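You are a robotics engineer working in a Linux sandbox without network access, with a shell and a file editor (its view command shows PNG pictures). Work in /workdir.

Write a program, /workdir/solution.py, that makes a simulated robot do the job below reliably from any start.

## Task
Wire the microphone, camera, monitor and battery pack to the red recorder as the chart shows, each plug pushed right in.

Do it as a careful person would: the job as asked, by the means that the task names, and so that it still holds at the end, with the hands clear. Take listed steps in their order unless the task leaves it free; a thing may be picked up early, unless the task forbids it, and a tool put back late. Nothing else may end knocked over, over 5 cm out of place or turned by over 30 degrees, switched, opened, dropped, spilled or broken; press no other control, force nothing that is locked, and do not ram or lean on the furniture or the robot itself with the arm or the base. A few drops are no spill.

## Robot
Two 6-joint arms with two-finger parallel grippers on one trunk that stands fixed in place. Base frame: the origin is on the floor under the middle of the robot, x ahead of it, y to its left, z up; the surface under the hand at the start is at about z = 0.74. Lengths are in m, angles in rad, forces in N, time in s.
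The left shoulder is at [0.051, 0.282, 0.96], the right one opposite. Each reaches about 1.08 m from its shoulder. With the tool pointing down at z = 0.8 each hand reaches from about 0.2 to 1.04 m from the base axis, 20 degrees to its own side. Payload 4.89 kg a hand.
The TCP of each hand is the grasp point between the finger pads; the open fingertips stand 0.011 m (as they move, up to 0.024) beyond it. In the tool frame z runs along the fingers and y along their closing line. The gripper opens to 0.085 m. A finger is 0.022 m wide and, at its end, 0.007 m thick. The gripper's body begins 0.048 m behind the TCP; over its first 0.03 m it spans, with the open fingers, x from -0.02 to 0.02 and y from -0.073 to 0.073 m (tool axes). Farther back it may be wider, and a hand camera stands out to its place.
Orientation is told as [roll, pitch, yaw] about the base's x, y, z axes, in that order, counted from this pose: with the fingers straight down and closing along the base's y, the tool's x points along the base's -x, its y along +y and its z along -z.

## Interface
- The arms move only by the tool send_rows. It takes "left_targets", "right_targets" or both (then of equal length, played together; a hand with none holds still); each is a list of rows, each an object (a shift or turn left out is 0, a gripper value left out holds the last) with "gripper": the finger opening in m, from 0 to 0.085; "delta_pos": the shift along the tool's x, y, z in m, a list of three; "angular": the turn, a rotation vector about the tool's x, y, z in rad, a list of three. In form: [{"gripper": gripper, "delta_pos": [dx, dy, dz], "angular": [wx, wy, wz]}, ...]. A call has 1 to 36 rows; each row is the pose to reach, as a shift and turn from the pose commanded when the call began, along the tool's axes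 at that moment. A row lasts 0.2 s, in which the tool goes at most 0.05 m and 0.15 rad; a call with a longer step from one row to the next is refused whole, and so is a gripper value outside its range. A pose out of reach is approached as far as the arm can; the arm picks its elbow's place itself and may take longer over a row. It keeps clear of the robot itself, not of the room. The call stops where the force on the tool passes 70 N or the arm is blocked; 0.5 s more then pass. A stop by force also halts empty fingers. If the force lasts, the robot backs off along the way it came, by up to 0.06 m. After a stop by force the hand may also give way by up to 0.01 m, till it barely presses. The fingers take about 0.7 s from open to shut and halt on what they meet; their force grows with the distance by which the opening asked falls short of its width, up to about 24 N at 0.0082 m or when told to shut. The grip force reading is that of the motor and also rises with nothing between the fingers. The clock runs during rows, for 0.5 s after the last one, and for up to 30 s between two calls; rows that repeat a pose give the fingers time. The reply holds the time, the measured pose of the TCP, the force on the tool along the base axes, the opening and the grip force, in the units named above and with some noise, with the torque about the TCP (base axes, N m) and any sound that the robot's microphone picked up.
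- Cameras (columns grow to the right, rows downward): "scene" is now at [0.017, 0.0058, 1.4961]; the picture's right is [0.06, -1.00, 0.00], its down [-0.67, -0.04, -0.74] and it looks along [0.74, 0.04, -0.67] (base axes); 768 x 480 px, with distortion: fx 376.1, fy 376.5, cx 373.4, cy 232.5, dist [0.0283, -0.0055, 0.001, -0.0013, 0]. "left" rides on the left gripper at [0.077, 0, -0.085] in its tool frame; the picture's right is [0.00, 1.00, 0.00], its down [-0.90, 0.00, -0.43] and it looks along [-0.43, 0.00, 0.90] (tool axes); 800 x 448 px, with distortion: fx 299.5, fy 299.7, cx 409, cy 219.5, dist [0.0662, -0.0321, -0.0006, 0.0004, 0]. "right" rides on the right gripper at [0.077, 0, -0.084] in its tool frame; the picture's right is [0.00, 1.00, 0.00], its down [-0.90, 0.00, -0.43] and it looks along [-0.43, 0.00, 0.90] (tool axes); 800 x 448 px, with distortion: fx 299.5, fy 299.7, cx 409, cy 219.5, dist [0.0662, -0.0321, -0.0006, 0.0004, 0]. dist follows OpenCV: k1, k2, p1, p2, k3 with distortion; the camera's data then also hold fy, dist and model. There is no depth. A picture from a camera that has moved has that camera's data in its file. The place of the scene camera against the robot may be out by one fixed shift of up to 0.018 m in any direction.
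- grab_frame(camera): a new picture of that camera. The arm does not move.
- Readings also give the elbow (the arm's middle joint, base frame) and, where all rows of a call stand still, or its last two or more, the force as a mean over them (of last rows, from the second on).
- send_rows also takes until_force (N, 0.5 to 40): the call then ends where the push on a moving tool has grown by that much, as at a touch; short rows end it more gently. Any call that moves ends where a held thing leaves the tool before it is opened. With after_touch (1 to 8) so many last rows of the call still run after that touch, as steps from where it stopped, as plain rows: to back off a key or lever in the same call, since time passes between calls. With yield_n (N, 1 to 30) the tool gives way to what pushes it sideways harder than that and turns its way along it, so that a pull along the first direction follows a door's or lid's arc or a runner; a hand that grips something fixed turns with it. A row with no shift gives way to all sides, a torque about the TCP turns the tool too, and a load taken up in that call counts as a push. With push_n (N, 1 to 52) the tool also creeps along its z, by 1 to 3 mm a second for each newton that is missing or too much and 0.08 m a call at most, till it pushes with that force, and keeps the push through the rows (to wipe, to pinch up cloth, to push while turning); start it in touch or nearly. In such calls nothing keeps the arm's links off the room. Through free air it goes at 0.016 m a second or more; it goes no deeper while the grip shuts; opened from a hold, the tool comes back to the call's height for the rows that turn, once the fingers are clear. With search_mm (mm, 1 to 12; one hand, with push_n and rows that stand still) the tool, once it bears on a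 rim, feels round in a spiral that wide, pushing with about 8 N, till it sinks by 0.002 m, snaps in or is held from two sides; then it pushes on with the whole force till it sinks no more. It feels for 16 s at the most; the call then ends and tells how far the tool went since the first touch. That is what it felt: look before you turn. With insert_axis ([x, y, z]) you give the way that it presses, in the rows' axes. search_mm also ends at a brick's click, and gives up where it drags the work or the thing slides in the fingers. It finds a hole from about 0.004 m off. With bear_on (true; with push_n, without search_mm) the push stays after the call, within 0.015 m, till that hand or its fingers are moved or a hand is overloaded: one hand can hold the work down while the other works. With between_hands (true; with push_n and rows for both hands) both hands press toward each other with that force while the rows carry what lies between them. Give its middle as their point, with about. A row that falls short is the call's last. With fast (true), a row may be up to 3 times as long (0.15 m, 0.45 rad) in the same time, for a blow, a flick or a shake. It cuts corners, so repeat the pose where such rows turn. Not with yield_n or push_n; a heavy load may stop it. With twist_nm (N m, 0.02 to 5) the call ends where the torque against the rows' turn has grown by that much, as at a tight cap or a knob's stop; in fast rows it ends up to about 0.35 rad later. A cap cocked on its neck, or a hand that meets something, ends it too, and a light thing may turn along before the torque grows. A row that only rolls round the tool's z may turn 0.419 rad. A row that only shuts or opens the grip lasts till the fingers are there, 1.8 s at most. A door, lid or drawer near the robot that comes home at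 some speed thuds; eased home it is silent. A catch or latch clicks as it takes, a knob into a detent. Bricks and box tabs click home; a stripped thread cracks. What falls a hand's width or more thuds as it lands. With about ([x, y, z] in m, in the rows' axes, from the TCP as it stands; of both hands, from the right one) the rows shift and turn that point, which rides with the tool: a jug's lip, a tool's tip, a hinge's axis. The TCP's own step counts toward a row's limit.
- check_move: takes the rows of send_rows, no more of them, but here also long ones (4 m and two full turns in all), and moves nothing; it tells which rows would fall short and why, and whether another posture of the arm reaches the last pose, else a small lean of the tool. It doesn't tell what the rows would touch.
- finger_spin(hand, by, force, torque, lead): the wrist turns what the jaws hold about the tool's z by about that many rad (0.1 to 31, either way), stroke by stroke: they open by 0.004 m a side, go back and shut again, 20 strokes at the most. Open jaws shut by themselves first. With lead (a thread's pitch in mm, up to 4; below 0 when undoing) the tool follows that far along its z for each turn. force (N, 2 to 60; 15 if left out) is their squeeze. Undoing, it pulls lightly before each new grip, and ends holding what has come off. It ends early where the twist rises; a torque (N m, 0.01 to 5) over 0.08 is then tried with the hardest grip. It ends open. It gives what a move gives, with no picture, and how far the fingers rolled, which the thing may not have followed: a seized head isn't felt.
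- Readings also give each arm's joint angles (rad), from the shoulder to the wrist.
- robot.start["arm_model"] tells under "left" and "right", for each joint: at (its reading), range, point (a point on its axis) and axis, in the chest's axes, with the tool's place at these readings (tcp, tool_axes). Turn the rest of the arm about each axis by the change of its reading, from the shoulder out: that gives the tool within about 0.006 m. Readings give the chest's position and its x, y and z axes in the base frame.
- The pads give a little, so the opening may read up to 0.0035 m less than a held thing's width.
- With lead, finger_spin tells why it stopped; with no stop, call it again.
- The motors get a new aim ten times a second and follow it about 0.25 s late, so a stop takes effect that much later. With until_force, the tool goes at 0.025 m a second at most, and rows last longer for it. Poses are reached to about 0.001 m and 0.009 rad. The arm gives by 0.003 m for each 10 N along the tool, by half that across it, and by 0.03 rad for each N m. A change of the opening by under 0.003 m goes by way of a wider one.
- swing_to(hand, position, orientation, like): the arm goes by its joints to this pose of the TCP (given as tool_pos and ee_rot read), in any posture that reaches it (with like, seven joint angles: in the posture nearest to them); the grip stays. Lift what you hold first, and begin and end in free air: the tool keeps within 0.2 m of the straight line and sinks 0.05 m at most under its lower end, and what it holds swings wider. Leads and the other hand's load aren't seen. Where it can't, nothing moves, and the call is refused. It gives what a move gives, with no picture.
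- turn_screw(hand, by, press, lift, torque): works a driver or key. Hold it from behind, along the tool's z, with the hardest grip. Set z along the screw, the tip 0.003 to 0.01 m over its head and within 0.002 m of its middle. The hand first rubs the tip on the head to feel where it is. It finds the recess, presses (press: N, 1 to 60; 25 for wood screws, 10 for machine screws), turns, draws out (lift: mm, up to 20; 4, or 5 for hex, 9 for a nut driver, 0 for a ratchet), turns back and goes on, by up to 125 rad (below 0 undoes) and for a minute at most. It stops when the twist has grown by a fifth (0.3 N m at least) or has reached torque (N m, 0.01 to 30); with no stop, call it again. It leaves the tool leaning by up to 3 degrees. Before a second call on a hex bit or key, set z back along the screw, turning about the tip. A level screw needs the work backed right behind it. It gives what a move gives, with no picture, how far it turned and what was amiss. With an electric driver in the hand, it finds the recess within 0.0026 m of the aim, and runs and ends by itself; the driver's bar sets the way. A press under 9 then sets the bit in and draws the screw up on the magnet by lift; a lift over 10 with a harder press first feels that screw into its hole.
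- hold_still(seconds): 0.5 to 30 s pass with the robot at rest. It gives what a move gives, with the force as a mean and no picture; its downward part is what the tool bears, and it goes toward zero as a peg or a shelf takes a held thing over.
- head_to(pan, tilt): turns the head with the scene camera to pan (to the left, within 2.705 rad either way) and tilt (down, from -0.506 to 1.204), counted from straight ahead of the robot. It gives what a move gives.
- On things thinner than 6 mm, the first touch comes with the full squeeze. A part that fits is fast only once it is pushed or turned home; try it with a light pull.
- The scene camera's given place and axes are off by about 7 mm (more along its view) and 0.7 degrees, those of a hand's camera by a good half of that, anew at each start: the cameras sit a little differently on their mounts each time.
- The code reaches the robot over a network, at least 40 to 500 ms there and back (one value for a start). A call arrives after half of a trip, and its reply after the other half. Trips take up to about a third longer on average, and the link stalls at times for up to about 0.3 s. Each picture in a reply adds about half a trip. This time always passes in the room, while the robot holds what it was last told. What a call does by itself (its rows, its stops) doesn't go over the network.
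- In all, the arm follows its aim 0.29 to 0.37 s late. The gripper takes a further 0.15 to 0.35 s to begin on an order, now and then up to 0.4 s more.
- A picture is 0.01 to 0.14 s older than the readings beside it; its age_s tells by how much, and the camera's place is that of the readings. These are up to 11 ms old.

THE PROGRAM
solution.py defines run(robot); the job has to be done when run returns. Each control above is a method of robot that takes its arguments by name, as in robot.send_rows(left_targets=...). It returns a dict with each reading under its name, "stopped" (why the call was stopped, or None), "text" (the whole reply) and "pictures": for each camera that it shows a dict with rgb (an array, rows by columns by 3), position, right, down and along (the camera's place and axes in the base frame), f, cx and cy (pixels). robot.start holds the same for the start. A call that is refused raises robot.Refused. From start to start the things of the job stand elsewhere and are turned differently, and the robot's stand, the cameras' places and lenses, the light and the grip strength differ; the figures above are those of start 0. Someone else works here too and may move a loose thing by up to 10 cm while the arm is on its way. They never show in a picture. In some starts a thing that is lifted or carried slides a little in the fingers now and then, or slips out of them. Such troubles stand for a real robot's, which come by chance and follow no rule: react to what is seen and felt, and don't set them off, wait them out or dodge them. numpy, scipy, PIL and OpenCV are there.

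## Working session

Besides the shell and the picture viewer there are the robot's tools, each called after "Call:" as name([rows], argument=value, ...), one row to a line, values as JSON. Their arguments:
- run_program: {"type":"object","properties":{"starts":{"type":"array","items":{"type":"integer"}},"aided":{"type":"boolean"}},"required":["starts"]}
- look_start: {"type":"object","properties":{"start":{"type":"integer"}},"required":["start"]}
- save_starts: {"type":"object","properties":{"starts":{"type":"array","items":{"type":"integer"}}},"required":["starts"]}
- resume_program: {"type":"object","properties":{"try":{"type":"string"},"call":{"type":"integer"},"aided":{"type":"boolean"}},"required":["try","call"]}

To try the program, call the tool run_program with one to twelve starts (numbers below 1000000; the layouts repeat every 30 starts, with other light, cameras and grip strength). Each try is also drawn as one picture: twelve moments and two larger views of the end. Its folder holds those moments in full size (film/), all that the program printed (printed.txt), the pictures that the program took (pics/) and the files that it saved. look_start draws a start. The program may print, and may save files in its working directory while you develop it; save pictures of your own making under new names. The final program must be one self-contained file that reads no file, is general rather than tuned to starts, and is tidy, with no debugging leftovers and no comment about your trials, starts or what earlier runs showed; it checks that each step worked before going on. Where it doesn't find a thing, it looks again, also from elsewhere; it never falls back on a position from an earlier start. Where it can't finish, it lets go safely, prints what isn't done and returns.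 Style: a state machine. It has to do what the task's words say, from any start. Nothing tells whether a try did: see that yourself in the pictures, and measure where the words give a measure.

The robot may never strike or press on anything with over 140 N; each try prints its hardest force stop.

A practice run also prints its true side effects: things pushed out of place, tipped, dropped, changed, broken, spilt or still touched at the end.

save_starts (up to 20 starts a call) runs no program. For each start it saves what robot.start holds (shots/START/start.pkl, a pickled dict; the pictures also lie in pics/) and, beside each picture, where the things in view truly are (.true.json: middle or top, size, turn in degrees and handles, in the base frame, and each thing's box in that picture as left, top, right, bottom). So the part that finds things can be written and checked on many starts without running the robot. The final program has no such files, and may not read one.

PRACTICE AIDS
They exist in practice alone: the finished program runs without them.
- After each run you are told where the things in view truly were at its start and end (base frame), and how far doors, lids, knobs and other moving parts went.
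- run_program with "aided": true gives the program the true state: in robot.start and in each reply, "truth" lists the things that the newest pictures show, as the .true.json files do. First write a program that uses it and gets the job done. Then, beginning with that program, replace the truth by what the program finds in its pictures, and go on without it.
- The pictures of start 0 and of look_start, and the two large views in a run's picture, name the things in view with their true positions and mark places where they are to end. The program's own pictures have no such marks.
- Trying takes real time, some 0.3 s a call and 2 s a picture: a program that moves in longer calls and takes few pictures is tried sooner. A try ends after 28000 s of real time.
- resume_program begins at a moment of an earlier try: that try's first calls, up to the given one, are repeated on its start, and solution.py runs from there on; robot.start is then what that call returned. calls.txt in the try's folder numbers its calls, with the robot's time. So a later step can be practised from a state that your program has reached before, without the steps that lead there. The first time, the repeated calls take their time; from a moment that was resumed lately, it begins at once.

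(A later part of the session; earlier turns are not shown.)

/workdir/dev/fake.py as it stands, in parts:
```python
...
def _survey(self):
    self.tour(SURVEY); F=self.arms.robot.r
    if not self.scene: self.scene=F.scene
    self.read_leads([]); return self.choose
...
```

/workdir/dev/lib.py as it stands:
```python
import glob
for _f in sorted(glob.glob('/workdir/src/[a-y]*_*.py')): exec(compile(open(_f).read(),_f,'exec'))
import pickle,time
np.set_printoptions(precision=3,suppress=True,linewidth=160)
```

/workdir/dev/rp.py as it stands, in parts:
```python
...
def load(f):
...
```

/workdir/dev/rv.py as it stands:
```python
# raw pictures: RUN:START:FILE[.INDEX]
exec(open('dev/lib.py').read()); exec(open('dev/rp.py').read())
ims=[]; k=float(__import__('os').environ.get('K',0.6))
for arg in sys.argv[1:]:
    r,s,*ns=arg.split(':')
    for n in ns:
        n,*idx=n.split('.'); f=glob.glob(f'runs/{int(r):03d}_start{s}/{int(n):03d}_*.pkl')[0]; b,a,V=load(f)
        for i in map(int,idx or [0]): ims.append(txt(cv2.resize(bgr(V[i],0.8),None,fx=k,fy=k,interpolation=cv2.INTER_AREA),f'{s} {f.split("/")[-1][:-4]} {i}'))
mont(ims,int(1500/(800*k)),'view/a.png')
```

Call:
run_program(starts=[191,193,206,201,197,204,189,203,207,199,182,196], aided=true)

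```text
start 191: the program ran to its end; ended at 471 s after 278 calls; force stops 0; side effects: none; picture: runs/029_start191/film.png
truly, at the start (base frame, m): red lead middle [1.068, -0.08, 0.745]; red plug middle [1.052, 0.18, 0.746], turned 5.0 degrees; red plug middle [1.085, -0.339, 0.746], turned 4.0 degrees; blue lead middle [0.906, -0.026, 0.743]; blue plug middle [0.918, 0.196, 0.746], turned -3.0 degrees; blue plug middle [0.894, -0.248, 0.746], turned -3.0 degrees; white lead middle [0.949, -0.028, 0.743]; white plug middle [0.952, 0.2, 0.746], turned -1.0 degrees; white plug middle [0.945, -0.255, 0.746], turned -1.0 degrees; yellow lead middle [0.99, -0.067, 0.743]; yellow plug middle [0.992, 0.191, 0.746], turned 0.0 degrees; yellow plug middle [0.989, -0.324, 0.746], turned 0.0 degrees; battery pack middle [0.794, -0.275, 0.771], turned -117.0 degrees; recorder middle [0.831, -0.089, 0.767], turned -98.0 degrees
truly, at the end (base frame, m): red plug middle [1.015, 0.146, 0.747], turned 82.0 degrees; red plug middle [1.014, -0.212, 0.751], turned -112.0 degrees; blue lead middle [0.906, -0.026, 0.743]; blue plug middle [0.918, 0.196, 0.746], turned -3.0 degrees; blue plug middle [0.894, -0.248, 0.746], turned -3.0 degrees; white lead middle [0.949, -0.028, 0.743]; white plug middle [0.952, 0.2, 0.746], turned -1.0 degrees; white plug middle [0.945, -0.255, 0.746], turned -1.0 degrees; yellow lead middle [0.986, -0.065, 0.743]; yellow plug middle [0.976, 0.192, 0.746], turned 8.0 degrees; yellow plug middle [0.97, -0.322, 0.746], turned -7.0 degrees; battery pack middle [0.794, -0.275, 0.771], turned -117.0 degrees; camera middle [0.785, 0.139, 0.781], turned -72.0 degrees; thumb nut middle [0.815, 0.43, 0.753], turned -90.0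 degrees; thumb nut middle [0.815, 0.49, 0.753], turned -90.0 degrees; microphone middle [0.91, 0.3, 0.82], turned -92.0 degrees
[10] lead_round: the red lead is stuck fast
[15] lead_round: the red plug is not where it was seen
[20] lead_round: the red lead is stuck fast
plugged 0 setbacks 3 calls 278 [] real 1342s cpu 93s

start 193: the program ran to its end; ended at 229 s after 123 calls; force stops 0; side effects: none; picture: runs/029_start193/film.png
truly, at the start (base frame, m): red lead middle [1.046, -0.013, 0.744]; red plug middle [1.038, 0.247, 0.746], turned 2.0 degrees; red plug middle [1.056, -0.272, 0.746], turned 0.0 degrees; blue lead middle [0.874, -0.011, 0.743]; blue plug middle [0.85, 0.21, 0.746], turned 6.0 degrees; blue plug middle [0.898, -0.233, 0.746], turned 6.0 degrees; white lead middle [0.947, 0.033, 0.743]; white plug middle [0.94, 0.261, 0.746], turned 2.0 degrees; white plug middle [0.953, -0.195, 0.746], turned 2.0 degrees; yellow lead middle [0.99, -0.015, 0.743]; yellow plug middle [0.99, 0.242, 0.746], turned 0.0 degrees; yellow plug middle [0.99, -0.272, 0.746], turned 0.0 degrees; camera middle [0.76, 0.21, 0.781], turned -91.0 degrees; battery pack middle [0.795, -0.27, 0.771], turned -108.0 degrees; microphone middle [0.864, 0.361, 0.82], turned -72.0 degrees; monitor middle [0.844, -0.468, 0.795], turned -86.0 degrees
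truly, at the end (base frame, m): red lead middle [1.004, -0.062, 0.755]; red plug middle [1.012, 0.187, 0.746], turned -2.0 degrees; red plug middle [1.023, -0.286, 0.749], turned 9.0 degrees; blue lead middle [0.874, -0.011, 0.743]; blue plug middle [0.85, 0.21, 0.746], turned 6.0 degrees; blue plug middle [0.898, -0.233, 0.746], turned 6.0 degrees; white lead middle [0.947, 0.033, 0.743]; white plug middle [0.94, 0.261, 0.746], turned 2.0 degrees; white plug middle [0.953, -0.195, 0.746], turned 2.0 degrees; yellow lead middle [0.99, -0.015, 0.743]; yellow plug middle [0.99, 0.242, 0.746], turned 0.0 degrees; yellow plug middle [0.987, -0.273, 0.746], turned -2.0 degrees; battery pack middle [0.795, -0.27, 0.771], turned -108.0 degrees; camera middle [0.76, 0.21, 0.781], turned -91.0 degrees; microphone middle [0.864, 0.361, 0.82], turned -72.0 degrees; thumb nut middle [0.815, 0.48, 0.753], turned -90.0 degrees
plugged 0 setbacks 1 calls 123 [] real 771s cpu 40s

start 206: the program ran to its end; ended at 613 s after 254 calls; force stops 0; side effects: none; picture: runs/029_start206/film.png
truly, at the start (base frame, m): red lead middle [1.05, -0.01, 0.744]; red plug middle [1.05, 0.25, 0.747], turned 0.0 degrees; red plug middle [1.059, -0.269, 0.747], turned 11.0 degrees; blue lead middle [0.892, -0.12, 0.743]; blue plug middle [0.912, 0.101, 0.749], turned -8.0 degrees; blue plug middle [0.884, -0.343, 0.746], turned -2.0 degrees; white lead middle [0.881, -0.02, 0.743]; white plug middle [0.909, 0.206, 0.746], turned -8.0 degrees; white plug middle [0.852, -0.246, 0.746], turned -7.0 degrees; yellow lead middle [0.99, -0.015, 0.743]; yellow plug middle [0.99, 0.242, 0.746], turned 0.0 degrees; yellow plug middle [0.99, -0.272, 0.746], turned 0.0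 degrees; battery pack middle [0.773, -0.212, 0.771], turned -92.0 degrees; camera middle [0.798, 0.191, 0.781], turned -58.0 degrees; recorder middle [0.798, -0.019, 0.767], turned -84.0 degrees; microphone middle [0.896, 0.353, 0.82], turned -98.0 degrees
truly, at the end (base frame, m): red lead middle [0.961, 0.067, 0.762]; red plug middle [1.095, 0.242, 0.746], turned 9.0 degrees; red plug middle [0.764, 0.028, 0.795], turned -117.0 degrees; blue lead middle [0.893, -0.12, 0.743]; blue plug middle [0.912, 0.101, 0.749], turned -8.0 degrees; blue plug middle [0.884, -0.342, 0.746], turned -9.0 degrees; white lead middle [0.881, -0.02, 0.743]; white plug middle [0.909, 0.206, 0.746], turned -8.0 degrees; yellow lead middle [0.95, -0.069, 0.743]; yellow plug middle [0.978, 0.184, 0.746], turned -2.0 degrees; yellow plug middle [0.869, -0.294, 0.749], turned -29.0 degrees; battery pack middle [0.773, -0.212, 0.771], turned -92.0 degrees; camera middle [0.798, 0.191, 0.781], turned -58.0 degrees; microphone middle [0.896, 0.353, 0.82], turned -98.0 degrees; thumb nut middle [0.815, 0.48, 0.753], turned -90.0 degrees; white spacer middle [0.88, 0.48, 0.757], turned -90.0 degrees
[3] draw_nearer: the red plug is not where it was seen
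[8] lay_down: a move was stopped: stopped in row 5 (right hand): the force on the tool changed by as much as was asked; the commanded pose now lies on the row's line, as far along as the tool got
plugged 0 setbacks 3 calls 254 [] real 1431s cpu 86s

start 201: the program ran to its end; ended at 466 s after 223 calls; force stops 2, the hardest at 70 N; side effects: none; picture: runs/029_start201/film.png
truly, at the start (base frame, m): red lead middle [0.964, -0.017, 0.746]; red plug middle [0.954, 0.243, 0.746], turned 1.0 degrees; red plug middle [0.971, -0.277, 0.748], turned 1.0 degrees; blue lead middle [0.818, -0.008, 0.743]; blue plug middle [0.82, 0.215, 0.746], turned -1.0 degrees; blue plug middle [0.815, -0.23, 0.746], turned -1.0 degrees; white lead middle [0.855, -0.005, 0.743]; white plug middle [0.855, 0.223, 0.746], turned 0.0 degrees; white plug middle [0.855, -0.233, 0.746], turned 0.0 degrees; yellow lead middle [0.892, -0.022, 0.743]; yellow plug middle [0.893, 0.235, 0.746], turned 0.0 degrees; yellow plug middle [0.893, -0.28, 0.746], turned 0.0 degrees; battery pack middle [0.673, -0.25, 0.771], turned -78.0 degrees; camera middle [0.708, 0.187, 0.781], turned -54.0 degrees; monitor middle [0.878, -0.402, 0.795], turned -111.0 degrees; microphone middle [0.815, 0.351, 0.82], turned -115.0 degrees
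truly, at the end (base frame, m): red lead middle [0.901, 0.045, 0.748]; red plug middle [0.876, 0.134, 0.75], turned 150.0 degrees; red plug middle [0.886, -0.116, 0.748], turned -27.0 degrees; blue lead middle [0.817, -0.007, 0.743]; blue plug middle [0.817, 0.216, 0.746], turned 0.0 degrees; blue plug middle [0.815, -0.23, 0.746], turned -1.0 degrees; white lead middle [0.848, 0.0, 0.743]; white plug middle [0.835, 0.227, 0.746], turned 8.0 degrees; white plug middle [0.844, -0.228, 0.746], turned 2.0 degrees; yellow lead middle [0.899, -0.005, 0.781]; yellow plug middle [0.81, 0.08, 0.752], turned 80.0 degrees; yellow plug middle [0.869, -0.216, 0.746], turned -3.0 degrees; battery pack middle [0.673, -0.25, 0.771], turned -78.0 degrees; camera middle [0.708, 0.187, 0.781], turned -54.0 degrees; microphone middle [0.815, 0.351, 0.82], turned -115.0 degrees; thumb nut middle [0.715, 0.48, 0.753], turned -90.0 degrees
[5] draw_out: a move was stopped: stopped in row 3 (right hand): the force on the tool passed its limit at 70 N (the readings are from after the stop); the commanded pose is now the measured one
[8] take_caught: the fingers met something on their way to the plug
[17] draw_out: a move was stopped: stopped in row 3 (right hand): the force on the tool passed its limit at 70 N (the readings are from after the stop); the commanded pose is now the measured one
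plugged 0 setbacks 4 calls 223 [] real 1341s cpu 85s

start 197: the program ran to its end; ended at 232 s after 120 calls; force stops 0; side effects: none; picture: runs/029_start197/film.png
truly, at the start (base frame, m): red lead middle [1.017, -0.058, 0.746]; red plug middle [1.012, 0.203, 0.746], turned 1.0 degrees; red plug middle [1.02, -0.319, 0.746], turned 1.0 degrees; blue lead middle [0.87, -0.075, 0.743]; blue plug middle [0.87, 0.147, 0.746], turned 0.0 degrees; blue plug middle [0.87, -0.297, 0.746], turned 0.0 degrees; white lead middle [0.905, -0.055, 0.743]; white plug middle [0.905, 0.173, 0.746], turned 0.0 degrees; white plug middle [0.905, -0.283, 0.746], turned 0.0 degrees; yellow lead middle [0.94, -0.065, 0.743]; yellow plug middle [0.94, 0.192, 0.746], turned 0.0 degrees; yellow plug middle [0.94, -0.322, 0.746], turned 0.0 degrees; battery pack middle [0.727, -0.31, 0.771], turned -114.0 degrees; camera middle [0.768, 0.24, 0.781], turned -100.0 degrees; monitor middle [0.912, -0.438, 0.795], turned -75.0 degrees; recorder middle [0.772, -0.056, 0.767], turned -85.0 degrees
truly, at the end (base frame, m): red lead middle [0.922, -0.021, 0.745]; red plug middle [0.967, 0.227, 0.747], turned -4.0 degrees; red plug middle [0.893, -0.214, 0.748], turned 84.0 degrees; blue lead middle [0.87, -0.075, 0.743]; blue plug middle [0.87, 0.147, 0.746], turned 0.0 degrees; blue plug middle [0.87, -0.298, 0.746], turned 0.0 degrees; white lead middle [0.905, -0.055, 0.743]; white plug middle [0.905, 0.173, 0.746], turned 0.0 degrees; white plug middle [0.905, -0.283, 0.746], turned -1.0 degrees; yellow lead middle [0.936, -0.065, 0.743]; yellow plug middle [0.93, 0.192, 0.746], turned 2.0 degrees; yellow plug middle [0.928, -0.323, 0.746], turned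 -4.0 degrees; battery pack middle [0.727, -0.31, 0.771], turned -114.0 degrees; camera middle [0.768, 0.24, 0.781], turned -100.0 degrees; thumb nut middle [0.765, 0.43, 0.753], turned -90.0 degrees; white spacer middle [0.83, 0.43, 0.757], turned -90.0 degrees
plugged 0 setbacks 1 calls 120 [] real 775s cpu 34s

start 204: the program ran to its end; ended at 250 s after 119 calls; force stops 0; side effects: none; picture: runs/029_start204/film.png
truly, at the start (base frame, m): red lead middle [1.003, -0.102, 0.745]; red plug middle [1.02, 0.158, 0.746], turned -7.0 degrees; red plug middle [0.989, -0.36, 0.746], turned 4.0 degrees; blue lead middle [0.856, -0.076, 0.743]; blue plug middle [0.863, 0.146, 0.746], turned -2.0 degrees; blue plug middle [0.849, -0.298, 0.746], turned -2.0 degrees; white lead middle [0.905, -0.105, 0.743]; white plug middle [0.905, 0.123, 0.746], turned 0.0 degrees; white plug middle [0.905, -0.333, 0.746], turned 0.0 degrees; yellow lead middle [0.94, -0.115, 0.743]; yellow plug middle [0.94, 0.142, 0.746], turned 0.0 degrees; yellow plug middle [0.94, -0.372, 0.746], turned 0.0 degrees; battery pack middle [0.776, -0.427, 0.771], turned -98.0 degrees; camera middle [0.75, 0.182, 0.781], turned -65.0 degrees; thumb nut middle [0.765, 0.38, 0.753], turned -90.0 degrees; monitor middle [0.917, -0.514, 0.795], turned -105.0 degrees
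truly, at the end (base frame, m): red lead middle [0.919, -0.116, 0.748]; red plug middle [0.971, 0.123, 0.747], turned 86.0 degrees; red plug middle [0.973, -0.338, 0.746], turned -133.0 degrees; blue lead middle [0.856, -0.076, 0.743]; blue plug middle [0.863, 0.146, 0.746], turned -2.0 degrees; blue plug middle [0.849, -0.298, 0.746], turned -2.0 degrees; white lead middle [0.906, -0.105, 0.743]; white plug middle [0.905, 0.123, 0.746], turned 0.0 degrees; white plug middle [0.905, -0.333, 0.746], turned 0.0 degrees; yellow lead middle [0.936, -0.115, 0.743]; yellow plug middle [0.928, 0.142, 0.746], turned 4.0 degrees; yellow plug middle [0.94, -0.371, 0.746], turned 4.0 degrees; thumb nut middle [0.765, 0.38, 0.753], turned -90.0 degrees; camera middle [0.75, 0.182, 0.781], turned -65.0 degrees; battery pack middle [0.776, -0.427, 0.771], turned -98.0 degrees; thumb nut middle [0.765, 0.44, 0.753], turned -90.0 degrees
plugged 0 setbacks 1 calls 119 [] real 817s cpu 39s

start 189: the program ran to its end; ended at 550 s after 217 calls; force stops 0; side effects: none; picture: runs/029_start189/film.png
truly, at the start (base frame, m): red lead middle [0.959, -0.006, 0.746]; red plug middle [0.941, 0.254, 0.746], turned 4.0 degrees; red plug middle [0.974, -0.266, 0.747], turned 4.0 degrees; blue lead middle [0.82, 0.034, 0.743]; blue plug middle [0.822, 0.256, 0.746], turned 0.0 degrees; blue plug middle [0.818, -0.189, 0.746], turned -1.0 degrees; white lead middle [0.855, -0.005, 0.743]; white plug middle [0.855, 0.223, 0.746], turned 0.0 degrees; white plug middle [0.855, -0.233, 0.746], turned 0.0 degrees; yellow lead middle [0.89, -0.015, 0.743]; yellow plug middle [0.89, 0.242, 0.746], turned 0.0 degrees; yellow plug middle [0.89, -0.272, 0.746],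 turned 0.0 degrees; camera middle [0.679, 0.236, 0.781], turned -112.0 degrees; battery pack middle [0.682, -0.198, 0.771], turned -98.0 degrees; monitor middle [0.877, -0.387, 0.795], turned -81.0 degrees; thumb nut middle [0.715, 0.48, 0.753], turned -90.0 degrees
truly, at the end (base frame, m): red lead middle [0.845, 0.007, 0.76]; red plug middle [0.836, 0.065, 0.747], turned 142.0 degrees; red plug middle [0.825, -0.096, 0.749], turned -30.0 degrees; blue lead middle [0.817, 0.034, 0.743]; blue plug middle [0.822, 0.256, 0.746], turned -1.0 degrees; blue plug middle [0.818, -0.189, 0.746], turned 0.0 degrees; white lead middle [0.853, -0.091, 0.765]; white plug middle [0.801, 0.078, 0.758], turned 162.0 degrees; white plug middle [0.839, -0.3, 0.746], turned 145.0 degrees; yellow lead middle [0.841, 0.04, 0.77]; yellow plug middle [0.787, 0.259, 0.749], turned 27.0 degrees; yellow plug middle [0.878, -0.202, 0.747], turned 8.0 degrees; camera middle [0.679, 0.236, 0.781], turned -112.0 degrees; battery pack middle [0.682, -0.198, 0.771], turned -98.0 degrees; thumb nut middle [0.715, 0.48, 0.753], turned -90.0 degrees; microphone middle [0.865, 0.351, 0.82], turned -103.0 degrees
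[5] draw_out: a move was stopped: stopped in row 3 (left hand): the held thing left the tool; the commanded pose is now the measured one
[9] lay_down: a move was stopped: stopped in row 15 (left hand): the force on the tool changed by as much as was asked; the commanded pose now lies on the row's line, as far along as the tool got
plugged 0 setbacks 3 calls 217 ['thud'] real 1540s cpu 69s

start 203: the program ran to its end; ended at 242 s after 123 calls; force stops 0; side effects: none; picture: runs/029_start203/film.png
truly, at the start (base frame, m): red lead middle [0.991, -0.054, 0.744]; red plug middle [1.003, 0.204, 0.747], turned -2.0 degrees; red plug middle [0.982, -0.312, 0.749], turned 1.0 degrees; blue lead middle [0.836, -0.068, 0.743]; blue plug middle [0.843, 0.154, 0.746], turned -2.0 degrees; blue plug middle [0.828, -0.291, 0.746], turned -2.0 degrees; white lead middle [0.896, -0.053, 0.743]; white plug middle [0.906, 0.174, 0.746], turned -3.0 degrees; white plug middle [0.885, -0.281, 0.746], turned -3.0 degrees; yellow lead middle [0.94, -0.065, 0.743]; yellow plug middle [0.94, 0.192, 0.746], turned 0.0 degrees; yellow plug middle [0.94, -0.322, 0.746], turned 0.0 degrees; camera middle [0.719, 0.249, 0.781], turned -95.0 degrees; microphone middle [0.864, 0.313, 0.82], turned -64.0 degrees; thumb nut middle [0.765, 0.43, 0.753], turned -90.0 degrees; white spacer middle [0.83, 0.43, 0.757], turned -90.0 degrees
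truly, at the end (base frame, m): red lead middle [0.938, -0.007, 0.756]; red plug middle [0.973, 0.231, 0.748], turned -2.0 degrees; red plug middle [0.879, -0.113, 0.749], turned -45.0 degrees; blue lead middle [0.836, -0.068, 0.743]; blue plug middle [0.843, 0.154, 0.746], turned -2.0 degrees; blue plug middle [0.828, -0.291, 0.746], turned -2.0 degrees; white lead middle [0.894, -0.053, 0.743]; white plug middle [0.906, 0.174, 0.746], turned -3.0 degrees; white plug middle [0.885, -0.281, 0.746], turned -2.0 degrees; yellow lead middle [0.927, -0.068, 0.743]; yellow plug middle [0.926, 0.187, 0.746], turned 4.0 degrees; yellow plug middle [0.922, -0.322, 0.746], turned 3.0 degrees; battery pack middle [0.727, -0.312, 0.771], turned -118.0 degrees; camera middle [0.719, 0.249, 0.781], turned -95.0 degrees; thumb nut middle [0.765, 0.43, 0.753], turned -90.0 degrees; microphone middle [0.864, 0.313, 0.82], turned -64.0 degrees
plugged 0 setbacks 1 calls 123 [] real 768s cpu 35s

start 207: the program ran to its end; ended at 179 s after 78 calls; force stops 0; side effects: none; picture: runs/029_start207/film.png
truly, at the start (base frame, m): red lead middle [0.951, -0.01, 0.744]; red plug middle [0.938, 0.249, 0.746], turned 3.0 degrees; red plug middle [0.964, -0.269, 0.746], turned 2.0 degrees; blue lead middle [0.82, -0.025, 0.743]; blue plug middle [0.82, 0.197, 0.746], turned 0.0 degrees; blue plug middle [0.82, -0.247, 0.746], turned 0.0 degrees; white lead middle [0.855, -0.005, 0.743]; white plug middle [0.855, 0.223, 0.746], turned 0.0 degrees; white plug middle [0.855, -0.233, 0.746], turned 0.0 degrees; yellow lead middle [0.887, -0.02, 0.743]; yellow plug middle [0.888, 0.238, 0.746], turned 0.0 degrees; yellow plug middle [0.888, -0.277, 0.746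], turned 0.0 degrees; battery pack middle [0.735, -0.25, 0.771], turned -92.0 degrees; camera middle [0.719, 0.267, 0.781], turned -64.0 degrees; monitor middle [0.865, -0.399, 0.795], turned -57.0 degrees; recorder middle [0.739, -0.023, 0.767], turned -92.0 degrees
truly, at the end (base frame, m): red lead middle [0.931, -0.05, 0.757]; red plug middle [0.933, 0.175, 0.746], turned 1.0 degrees; red plug middle [0.93, -0.244, 0.746], turned 17.0 degrees; blue lead middle [0.82, -0.025, 0.743]; blue plug middle [0.82, 0.197, 0.746], turned 0.0 degrees; blue plug middle [0.82, -0.247, 0.746], turned 0.0 degrees; white lead middle [0.855, -0.005, 0.743]; white plug middle [0.855, 0.223, 0.746], turned 0.0 degrees; white plug middle [0.855, -0.233, 0.746], turned 0.0 degrees; yellow lead middle [0.887, -0.02, 0.743]; yellow plug middle [0.888, 0.238, 0.746], turned 0.0 degrees; yellow plug middle [0.888, -0.277, 0.746], turned 0.0 degrees; camera middle [0.719, 0.267, 0.781], turned -64.0 degrees; battery pack middle [0.735, -0.25, 0.771], turned -92.0 degrees; thumb nut middle [0.715, 0.48, 0.753], turned -90.0 degrees; white spacer middle [0.78, 0.48, 0.757], turned -90.0 degrees
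plugged 0 setbacks 1 calls 78 [] real 616s cpu 31s

start 199: the program ran to its end; ended at 220 s after 109 calls; force stops 0; side effects: none; picture: runs/029_start199/film.png
truly, at the start (base frame, m): red lead middle [0.958, -0.067, 0.745]; red plug middle [0.966, 0.193, 0.746], turned -1.0 degrees; red plug middle [0.951, -0.326, 0.748], turned -4.0 degrees; blue lead middle [0.812, -0.066, 0.743]; blue plug middle [0.809, 0.157, 0.746], turned 1.0 degrees; blue plug middle [0.815, -0.288, 0.746], turned 1.0 degrees; white lead middle [0.857, -0.074, 0.743]; white plug middle [0.857, 0.154, 0.746], turned 0.0 degrees; white plug middle [0.856, -0.302, 0.746], turned 0.0 degrees; yellow lead middle [0.89, -0.065, 0.743]; yellow plug middle [0.89, 0.192, 0.746], turned 0.0 degrees; yellow plug middle [0.89, -0.322, 0.746], turned 0.0 degrees; battery pack middle [0.677, -0.272, 0.771], turned -63.0 degrees; camera middle [0.713, 0.182, 0.781], turned -77.0 degrees; monitor middle [0.841, -0.429, 0.795], turned -92.0 degrees; recorder middle [0.717, -0.078, 0.767], turned -104.0 degrees
truly, at the end (base frame, m): red lead middle [0.93, -0.067, 0.754]; red plug middle [0.935, 0.177, 0.747], turned 1.0 degrees; red plug middle [0.896, -0.247, 0.749], turned 23.0 degrees; blue lead middle [0.812, -0.066, 0.743]; blue plug middle [0.809, 0.157, 0.746], turned 1.0 degrees; blue plug middle [0.815, -0.288, 0.746], turned 1.0 degrees; white lead middle [0.857, -0.074, 0.743]; white plug middle [0.857, 0.154, 0.746], turned 0.0 degrees; white plug middle [0.856, -0.302, 0.746], turned 0.0 degrees; yellow lead middle [0.883, -0.064, 0.743]; yellow plug middle [0.886, 0.192, 0.746], turned 0.0 degrees; yellow plug middle [0.877, -0.32, 0.746], turned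 6.0 degrees; battery pack middle [0.677, -0.272, 0.771], turned -63.0 degrees; camera middle [0.713, 0.182, 0.781], turned -77.0 degrees; thumb nut middle [0.715, 0.43, 0.753], turned -90.0 degrees; white spacer middle [0.78, 0.43, 0.757], turned -90.0 degrees
plugged 0 setbacks 1 calls 109 [] real 801s cpu 32s

start 182: the program ran to its end; ended at 393 s after 226 calls; force stops 1, the hardest at 70 N; side effects: none; picture: runs/029_start182/film.png
truly, at the start (base frame, m): red lead middle [0.969, -0.114, 0.745]; red plug middle [0.942, 0.143, 0.746], turned -1.0 degrees; red plug middle [0.993, -0.373, 0.746], turned 5.0 degrees; blue lead middle [0.814, -0.131, 0.743]; blue plug middle [0.817, 0.092, 0.746], turned -1.0 degrees; blue plug middle [0.81, -0.353, 0.746], turned -1.0 degrees; white lead middle [0.855, -0.105, 0.743]; white plug middle [0.855, 0.123, 0.746], turned 0.0 degrees; white plug middle [0.855, -0.333, 0.746], turned 0.0 degrees; yellow lead middle [0.887, -0.13, 0.743]; yellow plug middle [0.889, 0.128, 0.746], turned 0.0 degrees; yellow plug middle [0.887, -0.387, 0.746], turned 0.0 degrees; camera middle [0.706, 0.127, 0.781], turned -115.0 degrees; microphone middle [0.86, 0.257, 0.82], turned -98.0 degrees; thumb nut middle [0.715, 0.38, 0.753], turned -90.0 degrees; battery pack middle [0.727, -0.373, 0.771], turned -85.0 degrees
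truly, at the end (base frame, m): red lead middle [0.792, -0.097, 0.768]; red plug middle [0.562, -0.057, 0.727], turned 67.0 degrees; blue lead middle [0.83, -0.152, 0.743]; blue plug middle [0.725, 0.003, 0.746], turned 72.0 degrees; blue plug middle [0.809, -0.356, 0.746], turned -4.0 degrees; white lead middle [0.859, -0.141, 0.743]; white plug middle [0.75, 0.04, 0.746], turned 45.0 degrees; white plug middle [0.832, -0.346, 0.746], turned -27.0 degrees; yellow lead middle [0.875, -0.171, 0.743]; yellow plug middle [0.773, 0.043, 0.746], turned 45.0 degrees; yellow plug middle [0.862, -0.416, 0.746], turned -9.0 degrees; camera middle [0.705, 0.127, 0.781], turned -115.0 degrees; battery pack middle [0.727, -0.373, 0.771], turned -85.0 degrees; recorder middle [0.736, -0.125, 0.767], turned -87.0 degrees; wiring chart middle [0.951, -0.021, 0.878], turned -54.0 degrees; microphone middle [0.86, 0.257, 0.82], turned -98.0 degrees
[4] draw_out: a move was stopped: stopped in row 3 (left hand): the force on the tool passed its limit at 70 N (the readings are from after the stop); the commanded pose is now the measured one
[8] lead_round: the fingers hold more than the red plug
[14] draw_out: a move was stopped: stopped in row 2 (left hand): the held thing left the tool; the commanded pose is now the measured one
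plugged 0 setbacks 3 calls 226 ['thud'] real 1278s cpu 82s

start 196: the program ran to its end; ended at 157 s after 77 calls; force stops 0; side effects: none; picture: runs/029_start196/film.png
truly, at the start (base frame, m): red lead middle [0.958, -0.021, 0.745]; red plug middle [0.938, 0.237, 0.746], turned 4.0 degrees; red plug middle [0.979, -0.278, 0.746], turned 5.0 degrees; blue lead middle [0.798, 0.002, 0.743]; blue plug middle [0.782, 0.224, 0.746], turned 4.0 degrees; blue plug middle [0.814, -0.22, 0.746], turned 4.0 degrees; white lead middle [0.84, -0.011, 0.743]; white plug middle [0.829, 0.217, 0.746], turned 3.0 degrees; white plug middle [0.85, -0.238, 0.746], turned 3.0 degrees; yellow lead middle [0.89, -0.015, 0.743]; yellow plug middle [0.89, 0.242, 0.746], turned 0.0 degrees; yellow plug middle [0.89, -0.272, 0.746], turned 0.0 degrees; camera middle [0.677, 0.193, 0.781], turned -104.0 degrees; microphone middle [0.804, 0.353, 0.82], turned -93.0 degrees; battery pack middle [0.711, -0.233, 0.771], turned -69.0 degrees; thumb nut middle [0.715, 0.48, 0.753], turned -90.0 degrees
truly, at the end (base frame, m): red lead middle [0.908, -0.053, 0.756]; red plug middle [0.917, 0.184, 0.746], turned -33.0 degrees; red plug middle [0.913, -0.285, 0.748], turned -2.0 degrees; blue lead middle [0.798, 0.002, 0.743]; blue plug middle [0.782, 0.224, 0.746], turned 4.0 degrees; blue plug middle [0.814, -0.22, 0.746], turned 4.0 degrees; white lead middle [0.839, -0.011, 0.743]; white plug middle [0.829, 0.217, 0.746], turned 3.0 degrees; white plug middle [0.85, -0.238, 0.746], turned 3.0 degrees; yellow lead middle [0.886, -0.015, 0.743]; yellow plug middle [0.89, 0.243, 0.746], turned 0.0 degrees; yellow plug middle [0.886, -0.273, 0.746],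 turned -1.0 degrees; battery pack middle [0.711, -0.233, 0.771], turned -69.0 degrees; camera middle [0.677, 0.193, 0.781], turned -104.0 degrees; microphone middle [0.804, 0.353, 0.82], turned -93.0 degrees; thumb nut middle [0.715, 0.48, 0.753], turned -90.0 degrees
plugged 0 setbacks 1 calls 77 [] real 572s cpu 28s
```

```bash
cd /workdir; sed -i 's/F=\[np.linalg.norm(np.array(m.split(),float)) for m in re.findall(r.*blk)\]; w=/F=[np.linalg.norm(np.array(m.split(),float)) for m in re.findall(r" F\\[([^\\]]*)\\]",blk)]; O=re.findall(r" o(\\d+) ",blk) or [""]*len(F); w=/; s/f.{x:.0f}. for x in F)/f"{x:.0f}"+("\/"+o if n=="draw_out" and o else "") for x,o in zip(F,O))/' dev/pf.py; python3 dev/pf.py 29 | cut -c1-330
```

```text
29 182 (2)
   S  red , chart ,   156. , 210. , 102.3, 48.2 
   draw_n w  | take_c right cost 1.0/2.5 pitch 90 roll 6 | hold_c 
   draw_o w132 0/7 5/8 4/7 5/7 5/7 8/8 29/32 1/1 !a move was stopped: stopped in row 3 (left hand): the force  | S  red , chart ,   183. , 204.5, 96.7, 24. 
   draw_n w  | take_c left  cost 9.6/10.6 pitch 70 roll -6
   lead_r w176 1 1 1 1 1 1 1 1 1 1 1 1 1 !the fingers hold more than the red plug | S  red , chart ,   182.3, 210. , 95.7, 21.8 
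   draw_n w  | take_c left  cost 9.1/13.1 pitch 70 roll 0
   lead_r w131 1 0 1 1 1 0 1 1 2 3 3 2 1 2 1 2 1 2 1 1 1 1 1 0 0 | hold_c 
   draw_o w130 0/4 1/5 1/2 1/4 0/3 1/4 1/3 1/2 4/7 3/6 4/7 4/8 4/9 7/9 6/11 5/7 6/8 7/5 19/8 12/9 1/1 !a move was stopped: stopped in row 2 (left hand): the held t | S  white , recorder , None , yellow , chart ,   35.3, 44.6, 121.3, 311.6 
29 189 (9)
   S  red , chart ,   210. , 210. , 45.9, 47.7 
   draw_n w  | take_c left  cost 5.5/7.5 pitch 80 roll -6
   lead_r w133 1 1 1 1 1 1 1 6 7 11 20 20 28 20 13 22 16 0 2 1 2 0 1 1 | hold_c 
   draw_o w128 4/5 2/6 3/5 4/6 4/7 4/8 11/18 6/13 15/29 1/5 !a move was stopped: stopped in row 3 (left hand): the held t | S  red , chart ,   177. , 150.5, 79.8, 40.8 
   draw_n w  | take_c left  cost 0.8/1.8 pitch 90 roll 0 | hold_c 
   draw_o w128 1/7 4/7 5/8 4/10 3/7 5/6 6/8 4/7 6/6 6/7 7/8 8/11 7/10 11/10 0/1 1/6 0/5 1/5 0/6 1/6 1/1 0/1 1/1 | S  yellow , chart ,   210. , -101.8, 79.8, 323.6 
   draw_n w  | take_c left  cost 9.7/13.5 pitch 80 roll 12 | hold_c 
   draw_o w207 1/7 2/7 1/6 2/7 2/8 0/4 2/5 1/6 1/5 1/4 1/6 1/6 1/5 0/6 0/1 1/1 1/1 | S -
29 191 (11)
   S  red , chart ,   210. , 210. , 47.6, 46.7 
   draw_n w232 0 1 1 0 0 1 0 1 1 3 2 1 4 2 1 4 3 9 15 1 1 1 1 1 1 0 1 1 1 0 1 1 4 1 1 3 1 2 3 6 8 15 0 0 1 1 | S  red , chart ,   210. , 210. , 45.3, 42. 
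   draw_n w180 0 0 1 1 1 1 0 1 2 4 2 3 3 1 1 1 1 | S  red , chart ,   210. , 210. , 46.9, 39.7 
   draw_n w  | take_c left  cost 3.6/4.7 pitch 110 roll 0
   lead_r w127 1 1 1 1 1 2 1 1 4 1 4 7 10 10 13 15 29 46 !the red lead is stuck fast | S  red , chart ,   210. , 210. , 20.6, 43.4 
   draw_n w  | take_c left  cost 4.6/8.8 pitch 110 roll -6
   lead_r w219 1 2 !the red plug is not where it was seen | S  red , chart ,   194. , 210. , 35.5, 42.5 
   draw_n w  | take_c left  cost 5.1/12.3 pitch 110 roll 6
   lead_r w128 1 1 1 0 1 1 2 5 10 24 39 !the red lead is stuck fast | S  red , chart ,   191.1, 210. , 39.2, 41.2 
29 193 (13)
   S  red , chart ,   -67. , 210. , 326.7, 45.4 
   draw_n w142 0 1 0 1 1 1 2 2 1 3 3 1 2 3 5 7 7 1 0 0 0 | S  red , chart ,   -69. , 210. , 328.2, 46. 
   draw_n w  | take_c right cost 5.4/7.1 pitch 110 roll 12 | hold_c 
   draw_o w133 1/6 2/4 2/8 3/6 4/8 4/7 10/10 22/30 5/14 5/11 3/11 5/14 1/3 1/7 1/6 1/1 1/1 1/1 | S  red , chart ,   -182.6, 210. , 348.4, 92. 
29 196 (16)
   S  red , chart ,   -6. , 210. , 256. , 51.9 
   draw_n w  | take_c right cost 0.9/3.0 pitch 90 roll 6 | hold_c 
   draw_o w126 1/5 2/7 4/6 4/8 4/8 6/10 9/14 9/17 10/23 4/8 5/9 6/11 1/3 1/5 1/3 1/5 1/6 1/5 1/0 1/1 1/1 | S  red , chart ,   -79.9, 210. , 288.2, 76.4 
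29 197 (17)
   S  red , chart ,   210. , 210. , 55.9, 41.4 
   draw_n w  | take_c left  cost 9.4/11.0 pitch 90 roll -18
   lead_r w132 1 0 1 1 1 1 3 1 3 5 8 13 15 19 25 12 4 4 6 1 1 0 2 1 1 1 | hold_c 
   draw_o w132 2/5 4/4 4/5 4/6 4/8 5/8 7/12 13/27 4/11 4/10 5/9 6/10 6/10 4/8 7/9 8/10 9/12 8/12 11/15 12/16 15/15 14/17 1/5 1/6 0/1 1/2 0/1 | S -
29 199 (19)
   S  red , chart ,   210. , 210. , 46.5, 49.1 
   draw_n w  | take_c left  cost 2.0/3.7 pitch 90 roll -6
   lead_r w133 1 1 1 1 2 1 1 1 1 2 4 4 11 5 3 4 7 2 1 1 1 1 1 0 | hold_c 
   draw_o w127 1/8 2/7 1/5 1/4 0/5 4/7 7/13 3/4 4/7 3/7 1/6 1/3 0/6 2/6 1/6 1/6 5/5 10/9 9/8 9/12 11/14 2/1 1/4 1/5 1/1 1/1 0/1 | S  red , chart ,   -40. , 116.1, 311.3, 57.7 
29 201 (21)
   S  red , chart ,   210. , 210. , 45.2, 50.7 
   draw_n w  | take_c left  cost 0.9/2.5 pitch 90 roll 0
   lead_r w132 0 1 1 1 1 0 2 3 3 3 10 6 9 6 3 4 5 6 2 1 1 1 1 1 1 | hold_c 
   draw_o w131 3/4 5/7 4/7 4/6 4/7 5/9 16/21 4/9 !a move was stopped: stopped in row 3 (right hand): the force | S  yellow , chart ,   210. , -203.4, 100.4, 411.9 , red , chart ,   210. , 118.2, 50.3, 47.2 
   draw_n w  | take_c left  cost 3.8/5.7 pitch 80 roll 0 !the fingers met something on their way to the plug | S  yellow , chart ,   210. , -202.6, 99.3, 412.2 , red , chart ,   210. , 118.3, 49.6, 46.7 
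   draw_n w  | take_c left  cost 4.9/9.9 pitch 90 roll 6 | hold_c 
   draw_o w209 2/6 6/9 1/6 1/7 1/7 1/5 1/6 1/6 1/6 1/6 1/6 1/1 1/2 0/1 | S  yellow , chart ,   185.9, -64.8, 69.2, 188.1 , red , chart ,   210. , 117.3, 53.9, 47.3 
   draw_n w  | take_c left  cost 4.3/4.9 pitch 100 roll 6 | hold_c 
   draw_o w133 1/5 4/7 5/8 6/12 19/33 1/2 !a move was stopped: stopped in row 3 (right hand): the force | S -
29 203 (23)
   S  red , chart ,   210. , 176. , 44.9, 81.1 
   draw_n w  | take_c left  cost 4.6/6.2 pitch 100 roll -12
   lead_r w132 1 0 1 0 1 2 1 0 2 4 5 8 7 6 2 0 2 2 4 1 1 2 1 0 2 1 | hold_c 
   draw_o w134 1/6 1/6 3/6 4/6 5/8 1/1 1/5 1/6 1/6 1/5 1/5 0/5 1/5 1/5 1/6 1/6 8/10 9/10 10/10 10/10 14/16 1/2 1/5 2/5 1/1 1/1 1/1 | S -
29 204 (24)
   S  red , chart ,   210. , 148. , 45.9, 110.5 
   draw_n w136 1 1 1 1 1 1 1 1 3 5 9 12 1 1 1 1 | S  red , chart ,   210. , 148.1, 44.1, 109.7 
   draw_n w  | take_c left  cost 2.6/3.9 pitch 100 roll -6 | hold_c 
   draw_o w126 2/5 2/7 4/7 5/6 1/0 1/2 2/8 0/4 0/4 3/4 2/5 1/5 1/8 1/5 2/6 1/5 1/5 0/6 1/6 1/6 1/5 0/5 1/7 1/6 1/1 0/1 0/0 | S -
29 206 (26)
   S  red , chart ,   210. , 210. , 51.7, 42. 
   draw_n w180 0 0 1 1 0 1 1 3 1 2 1 2 1 2 4 3 4 0 1 1 1 1 1 0 !the red plug is not where it was seen | S  red , chart ,   -25. , 185. , 285.2, 64.3 
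   draw_n w  | take_c right cost 9.1/13.3 pitch 100 roll 12 | hold_c 
   draw_o w127 1/5 6/6 2/6 3/7 4/7 2/7 3/6 3/6 3/8 4/7 4/7 2/5 1/8 7/6 0/5 0/1 0/1 1/1 | S  yellow , chart ,   -141.6, 210. , 413.4, 30.1 
   draw_n w240 0 1 1 1 1 0 0 1 2 1 1 4 2 1 3 5 12 19 0 1 1 1 | S  yellow , chart ,   -77.6, 210. , 342.8, 36.5 
   draw_n w  | take_c right cost 1.3/5.1 pitch 100 roll 0 | hold_c 
   draw_o w212 1/6 2/5 2/5 1/6 0/6 1/6 0/5 1/5 0/6 1/6 1/8 0/7 1/7 0/1 1/1 1/1 | S -
29 207 (27)
   S  red , chart ,   -17. , 210. , 279.9, 42.1 
   draw_n w  | take_c right cost 0.9/3.0 pitch 90 roll 6 | hold_c 
   draw_o w129 2/5 4/6 4/7 4/6 5/7 6/8 10/14 9/15 4/10 5/8 4/9 5/10 1/3 1/3 0/6 0/5 1/6 1/0 0/1 0/1 | S  red , chart ,   -60. , 95.9, 237.2, 144.6 
```

```bash
cd /workdir && ls dev data | head -120 | tr '\n' ' '; grep -il -E 'tilt|tip_|lean_chart' dev/*.py src_*/* 2>/dev/null | head; python3 - <<'EOF'
import json,glob,collections
seen=collections.Counter()
for f in glob.glob('shots/*/pics/*.true.json')[:400]:
    d=json.load(open(f)); T=d if isinstance(d,list) else d.get('things',d)
    for t in T:
        if 'chart' in t['name'] or 'wall' in t['name'] or 'screen' in t['name'] or 'partition' in t['name']:
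            if seen[t['name']]<6: print(f,{k:v for k,v in t.items() if k!='box'})
        seen[t['name']]+=1
print(seen)
EOF
```

```text
data: bench_a0.pkl bench_a1.pkl bench_b0.pkl bench_b1.pkl cal0.pkl cal1.pkl cal10.pkl cal11.pkl cal12.pkl cal13.pkl cal14.pkl cal15.pkl cal16.pkl cal17.pkl cal18.pkl cal19.pkl cal2.pkl cal20.pkl cal21.pkl cal22.pkl cal23.pkl cal24.pkl cal25.pkl cal26.pkl cal27.pkl cal28.pkl cal29.pkl cal3.pkl cal4.pkl cal5.pkl cal6.pkl cal7.pkl cal8.pkl cal9.pkl charts.pkl foot11.pkl foot12.pkl foot13.pkl foot14.pkl foot16.pkl foot17.pkl foot19.pkl foot21.pkl foot23.pkl foot24.pkl foot25.pkl foot26.pkl foot27.pkl foot29.pkl foot6.pkl foot9.pkl m0.pkl m1.pkl m10.pkl m11.pkl m12.pkl m13.pkl m14.pkl m15.pkl m16.pkl m17.pkl m18.pkl m19.pkl m2.pkl m20.pkl m21.pkl m22.pkl m23.pkl m24.pkl m25.pkl m26.pkl m27.pkl m28.pkl m29.pkl m3.pkl m4.pkl m5.pkl m6.pkl m7.pkl m8.pkl m9.pkl mean.pkl room0.pkl room1.pkl room10.pkl room11.pkl room12.pkl room13.pkl room14.pkl room15.pkl room16.pkl room17.pkl room18.pkl room19.pkl room2.pkl room20.pkl room21.pkl room22.pkl room23.pkl room24.pkl room25.pkl room26.pkl room27.pkl room28.pkl room29.pkl room3.pkl room4.pkl room5.pkl room6.pkl room7.pkl room8.pkl room9.pkl scene0.pkl scene1.pkl scene10.pkl scene11.pkl scene12.pkl scene13.pkl scene14.pkl dev/bres.py
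dev/ex.py
dev/h2.py
dev/h4.py
dev/lk.py
dev/seat.py
dev/t7.py
dev/tab.py
dev/wt2.py
dev/x1.py
Counter({'red plug': 180, 'yellow plug': 180, 'blue plug': 177, 'white plug': 168, 'red lead': 90, 'blue lead': 90, 'white lead': 90, 'yellow lead': 90, 'camera': 87, 'battery pack': 78, 'microphone': 51, 'thumb nut': 45, 'recorder': 39, 'monitor': 24, 'white spacer': 15})
```

```bash
cd /workdir && ls runs/029_start182/ | head -20 | tr '\n' ' '; K=0.93 python3 dev/rv.py 28:176:70.6.7 29:182:6.8.9 29:182:16.8.9 2>&1 | tail -3
```

```text
001_survey.pkl 002_choose.pkl 003_take_caught.pkl 004_recover.pkl 005_survey.pkl 006_choose.pkl 007_take_caught.pkl 008_lead_round.pkl 009_recover.pkl 010_survey.pkl 011_choose.pkl 012_take_caught.pkl 013_lead_round.pkl 014_recover.pkl 015_survey.pkl 016_look.pkl 017_choose.pkl calls.txt film film.png     for i in map(int,idx or [0]): ims.append(txt(cv2.resize(bgr(V[i],0.8),None,fx=k,fy=k,interpolation=cv2.INTER_AREA),f'{s} {f.split("/")[-1][:-4]} {i}'))
                                                                ~^^^
IndexError: list index out of range
```

```bash
cd /workdir && K=0.93 python3 dev/rv.py 28:176:70.6.7 29:182:15.8.9.6.7 2>&1 | tail -3; python3 - <<'EOF'
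import pickle,glob
n=0
for f in sorted(glob.glob('runs/029_start*/0*_survey.pkl')):
    d=pickle.load(open(f,'rb')); T=[t for p in d['pics'] for t in (p[3] or []) if 'chart' in t['name']]
    if T: print(f,T[0]); n+=1
    if n>8: break
EOF
```

```text
runs/029_start182/001_survey.pkl {'name': 'wiring chart', 'centre': [1.046, -0.114, 0.873], 'size': [0.42, 0.193, 0.265], 'yaw': -90.0, 'tilt': 0, 'foot_top_z': [0.74, 1.005]}
runs/029_start182/005_survey.pkl {'name': 'wiring chart', 'centre': [1.029, -0.105, 0.873], 'size': [0.42, 0.193, 0.265], 'yaw': -97.0, 'tilt': 0, 'foot_top_z': [0.74, 1.005]}
runs/029_start182/010_survey.pkl {'name': 'wiring chart', 'centre': [1.021, -0.106, 0.873], 'size': [0.42, 0.193, 0.265], 'yaw': -98.0, 'tilt': 0, 'foot_top_z': [0.74, 1.005]}
runs/029_start182/015_survey.pkl {'name': 'wiring chart', 'centre': [0.951, -0.021, 0.878], 'size': [0.42, 0.193, 0.265], 'yaw': -54.0, 'tilt': 1, 'foot_top_z': [0.74, 1.015]}
runs/029_start189/006_survey.pkl {'name': 'wiring chart', 'centre': [1.024, -0.017, 0.873], 'size': [0.42, 0.193, 0.265], 'yaw': -82.0, 'tilt': 0, 'foot_top_z': [0.74, 1.005]}
runs/029_start189/010_survey.pkl {'name': 'wiring chart', 'centre': [1.009, -0.013, 0.875], 'size': [0.42, 0.193, 0.265], 'yaw': -77.0, 'tilt': 1, 'foot_top_z': [0.74, 1.01]}
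runs/029_start189/014_survey.pkl {'name': 'wiring chart', 'centre': [1.017, -0.007, 0.873], 'size': [0.42, 0.193, 0.265], 'yaw': -79.0, 'tilt': 0, 'foot_top_z': [0.74, 1.005]}
runs/029_start199/001_survey.pkl {'name': 'wiring chart', 'centre': [1.045, -0.066, 0.873], 'size': [0.42, 0.193, 0.265], 'yaw': -90.0, 'tilt': 0, 'foot_top_z': [0.74, 1.005]}
runs/029_start199/006_survey.pkl {'name': 'wiring chart', 'centre': [1.044, -0.096, 0.873], 'size': [0.42, 0.193, 0.265], 'yaw': -93.0, 'tilt': 0, 'foot_top_z': [0.74, 1.005]}
```

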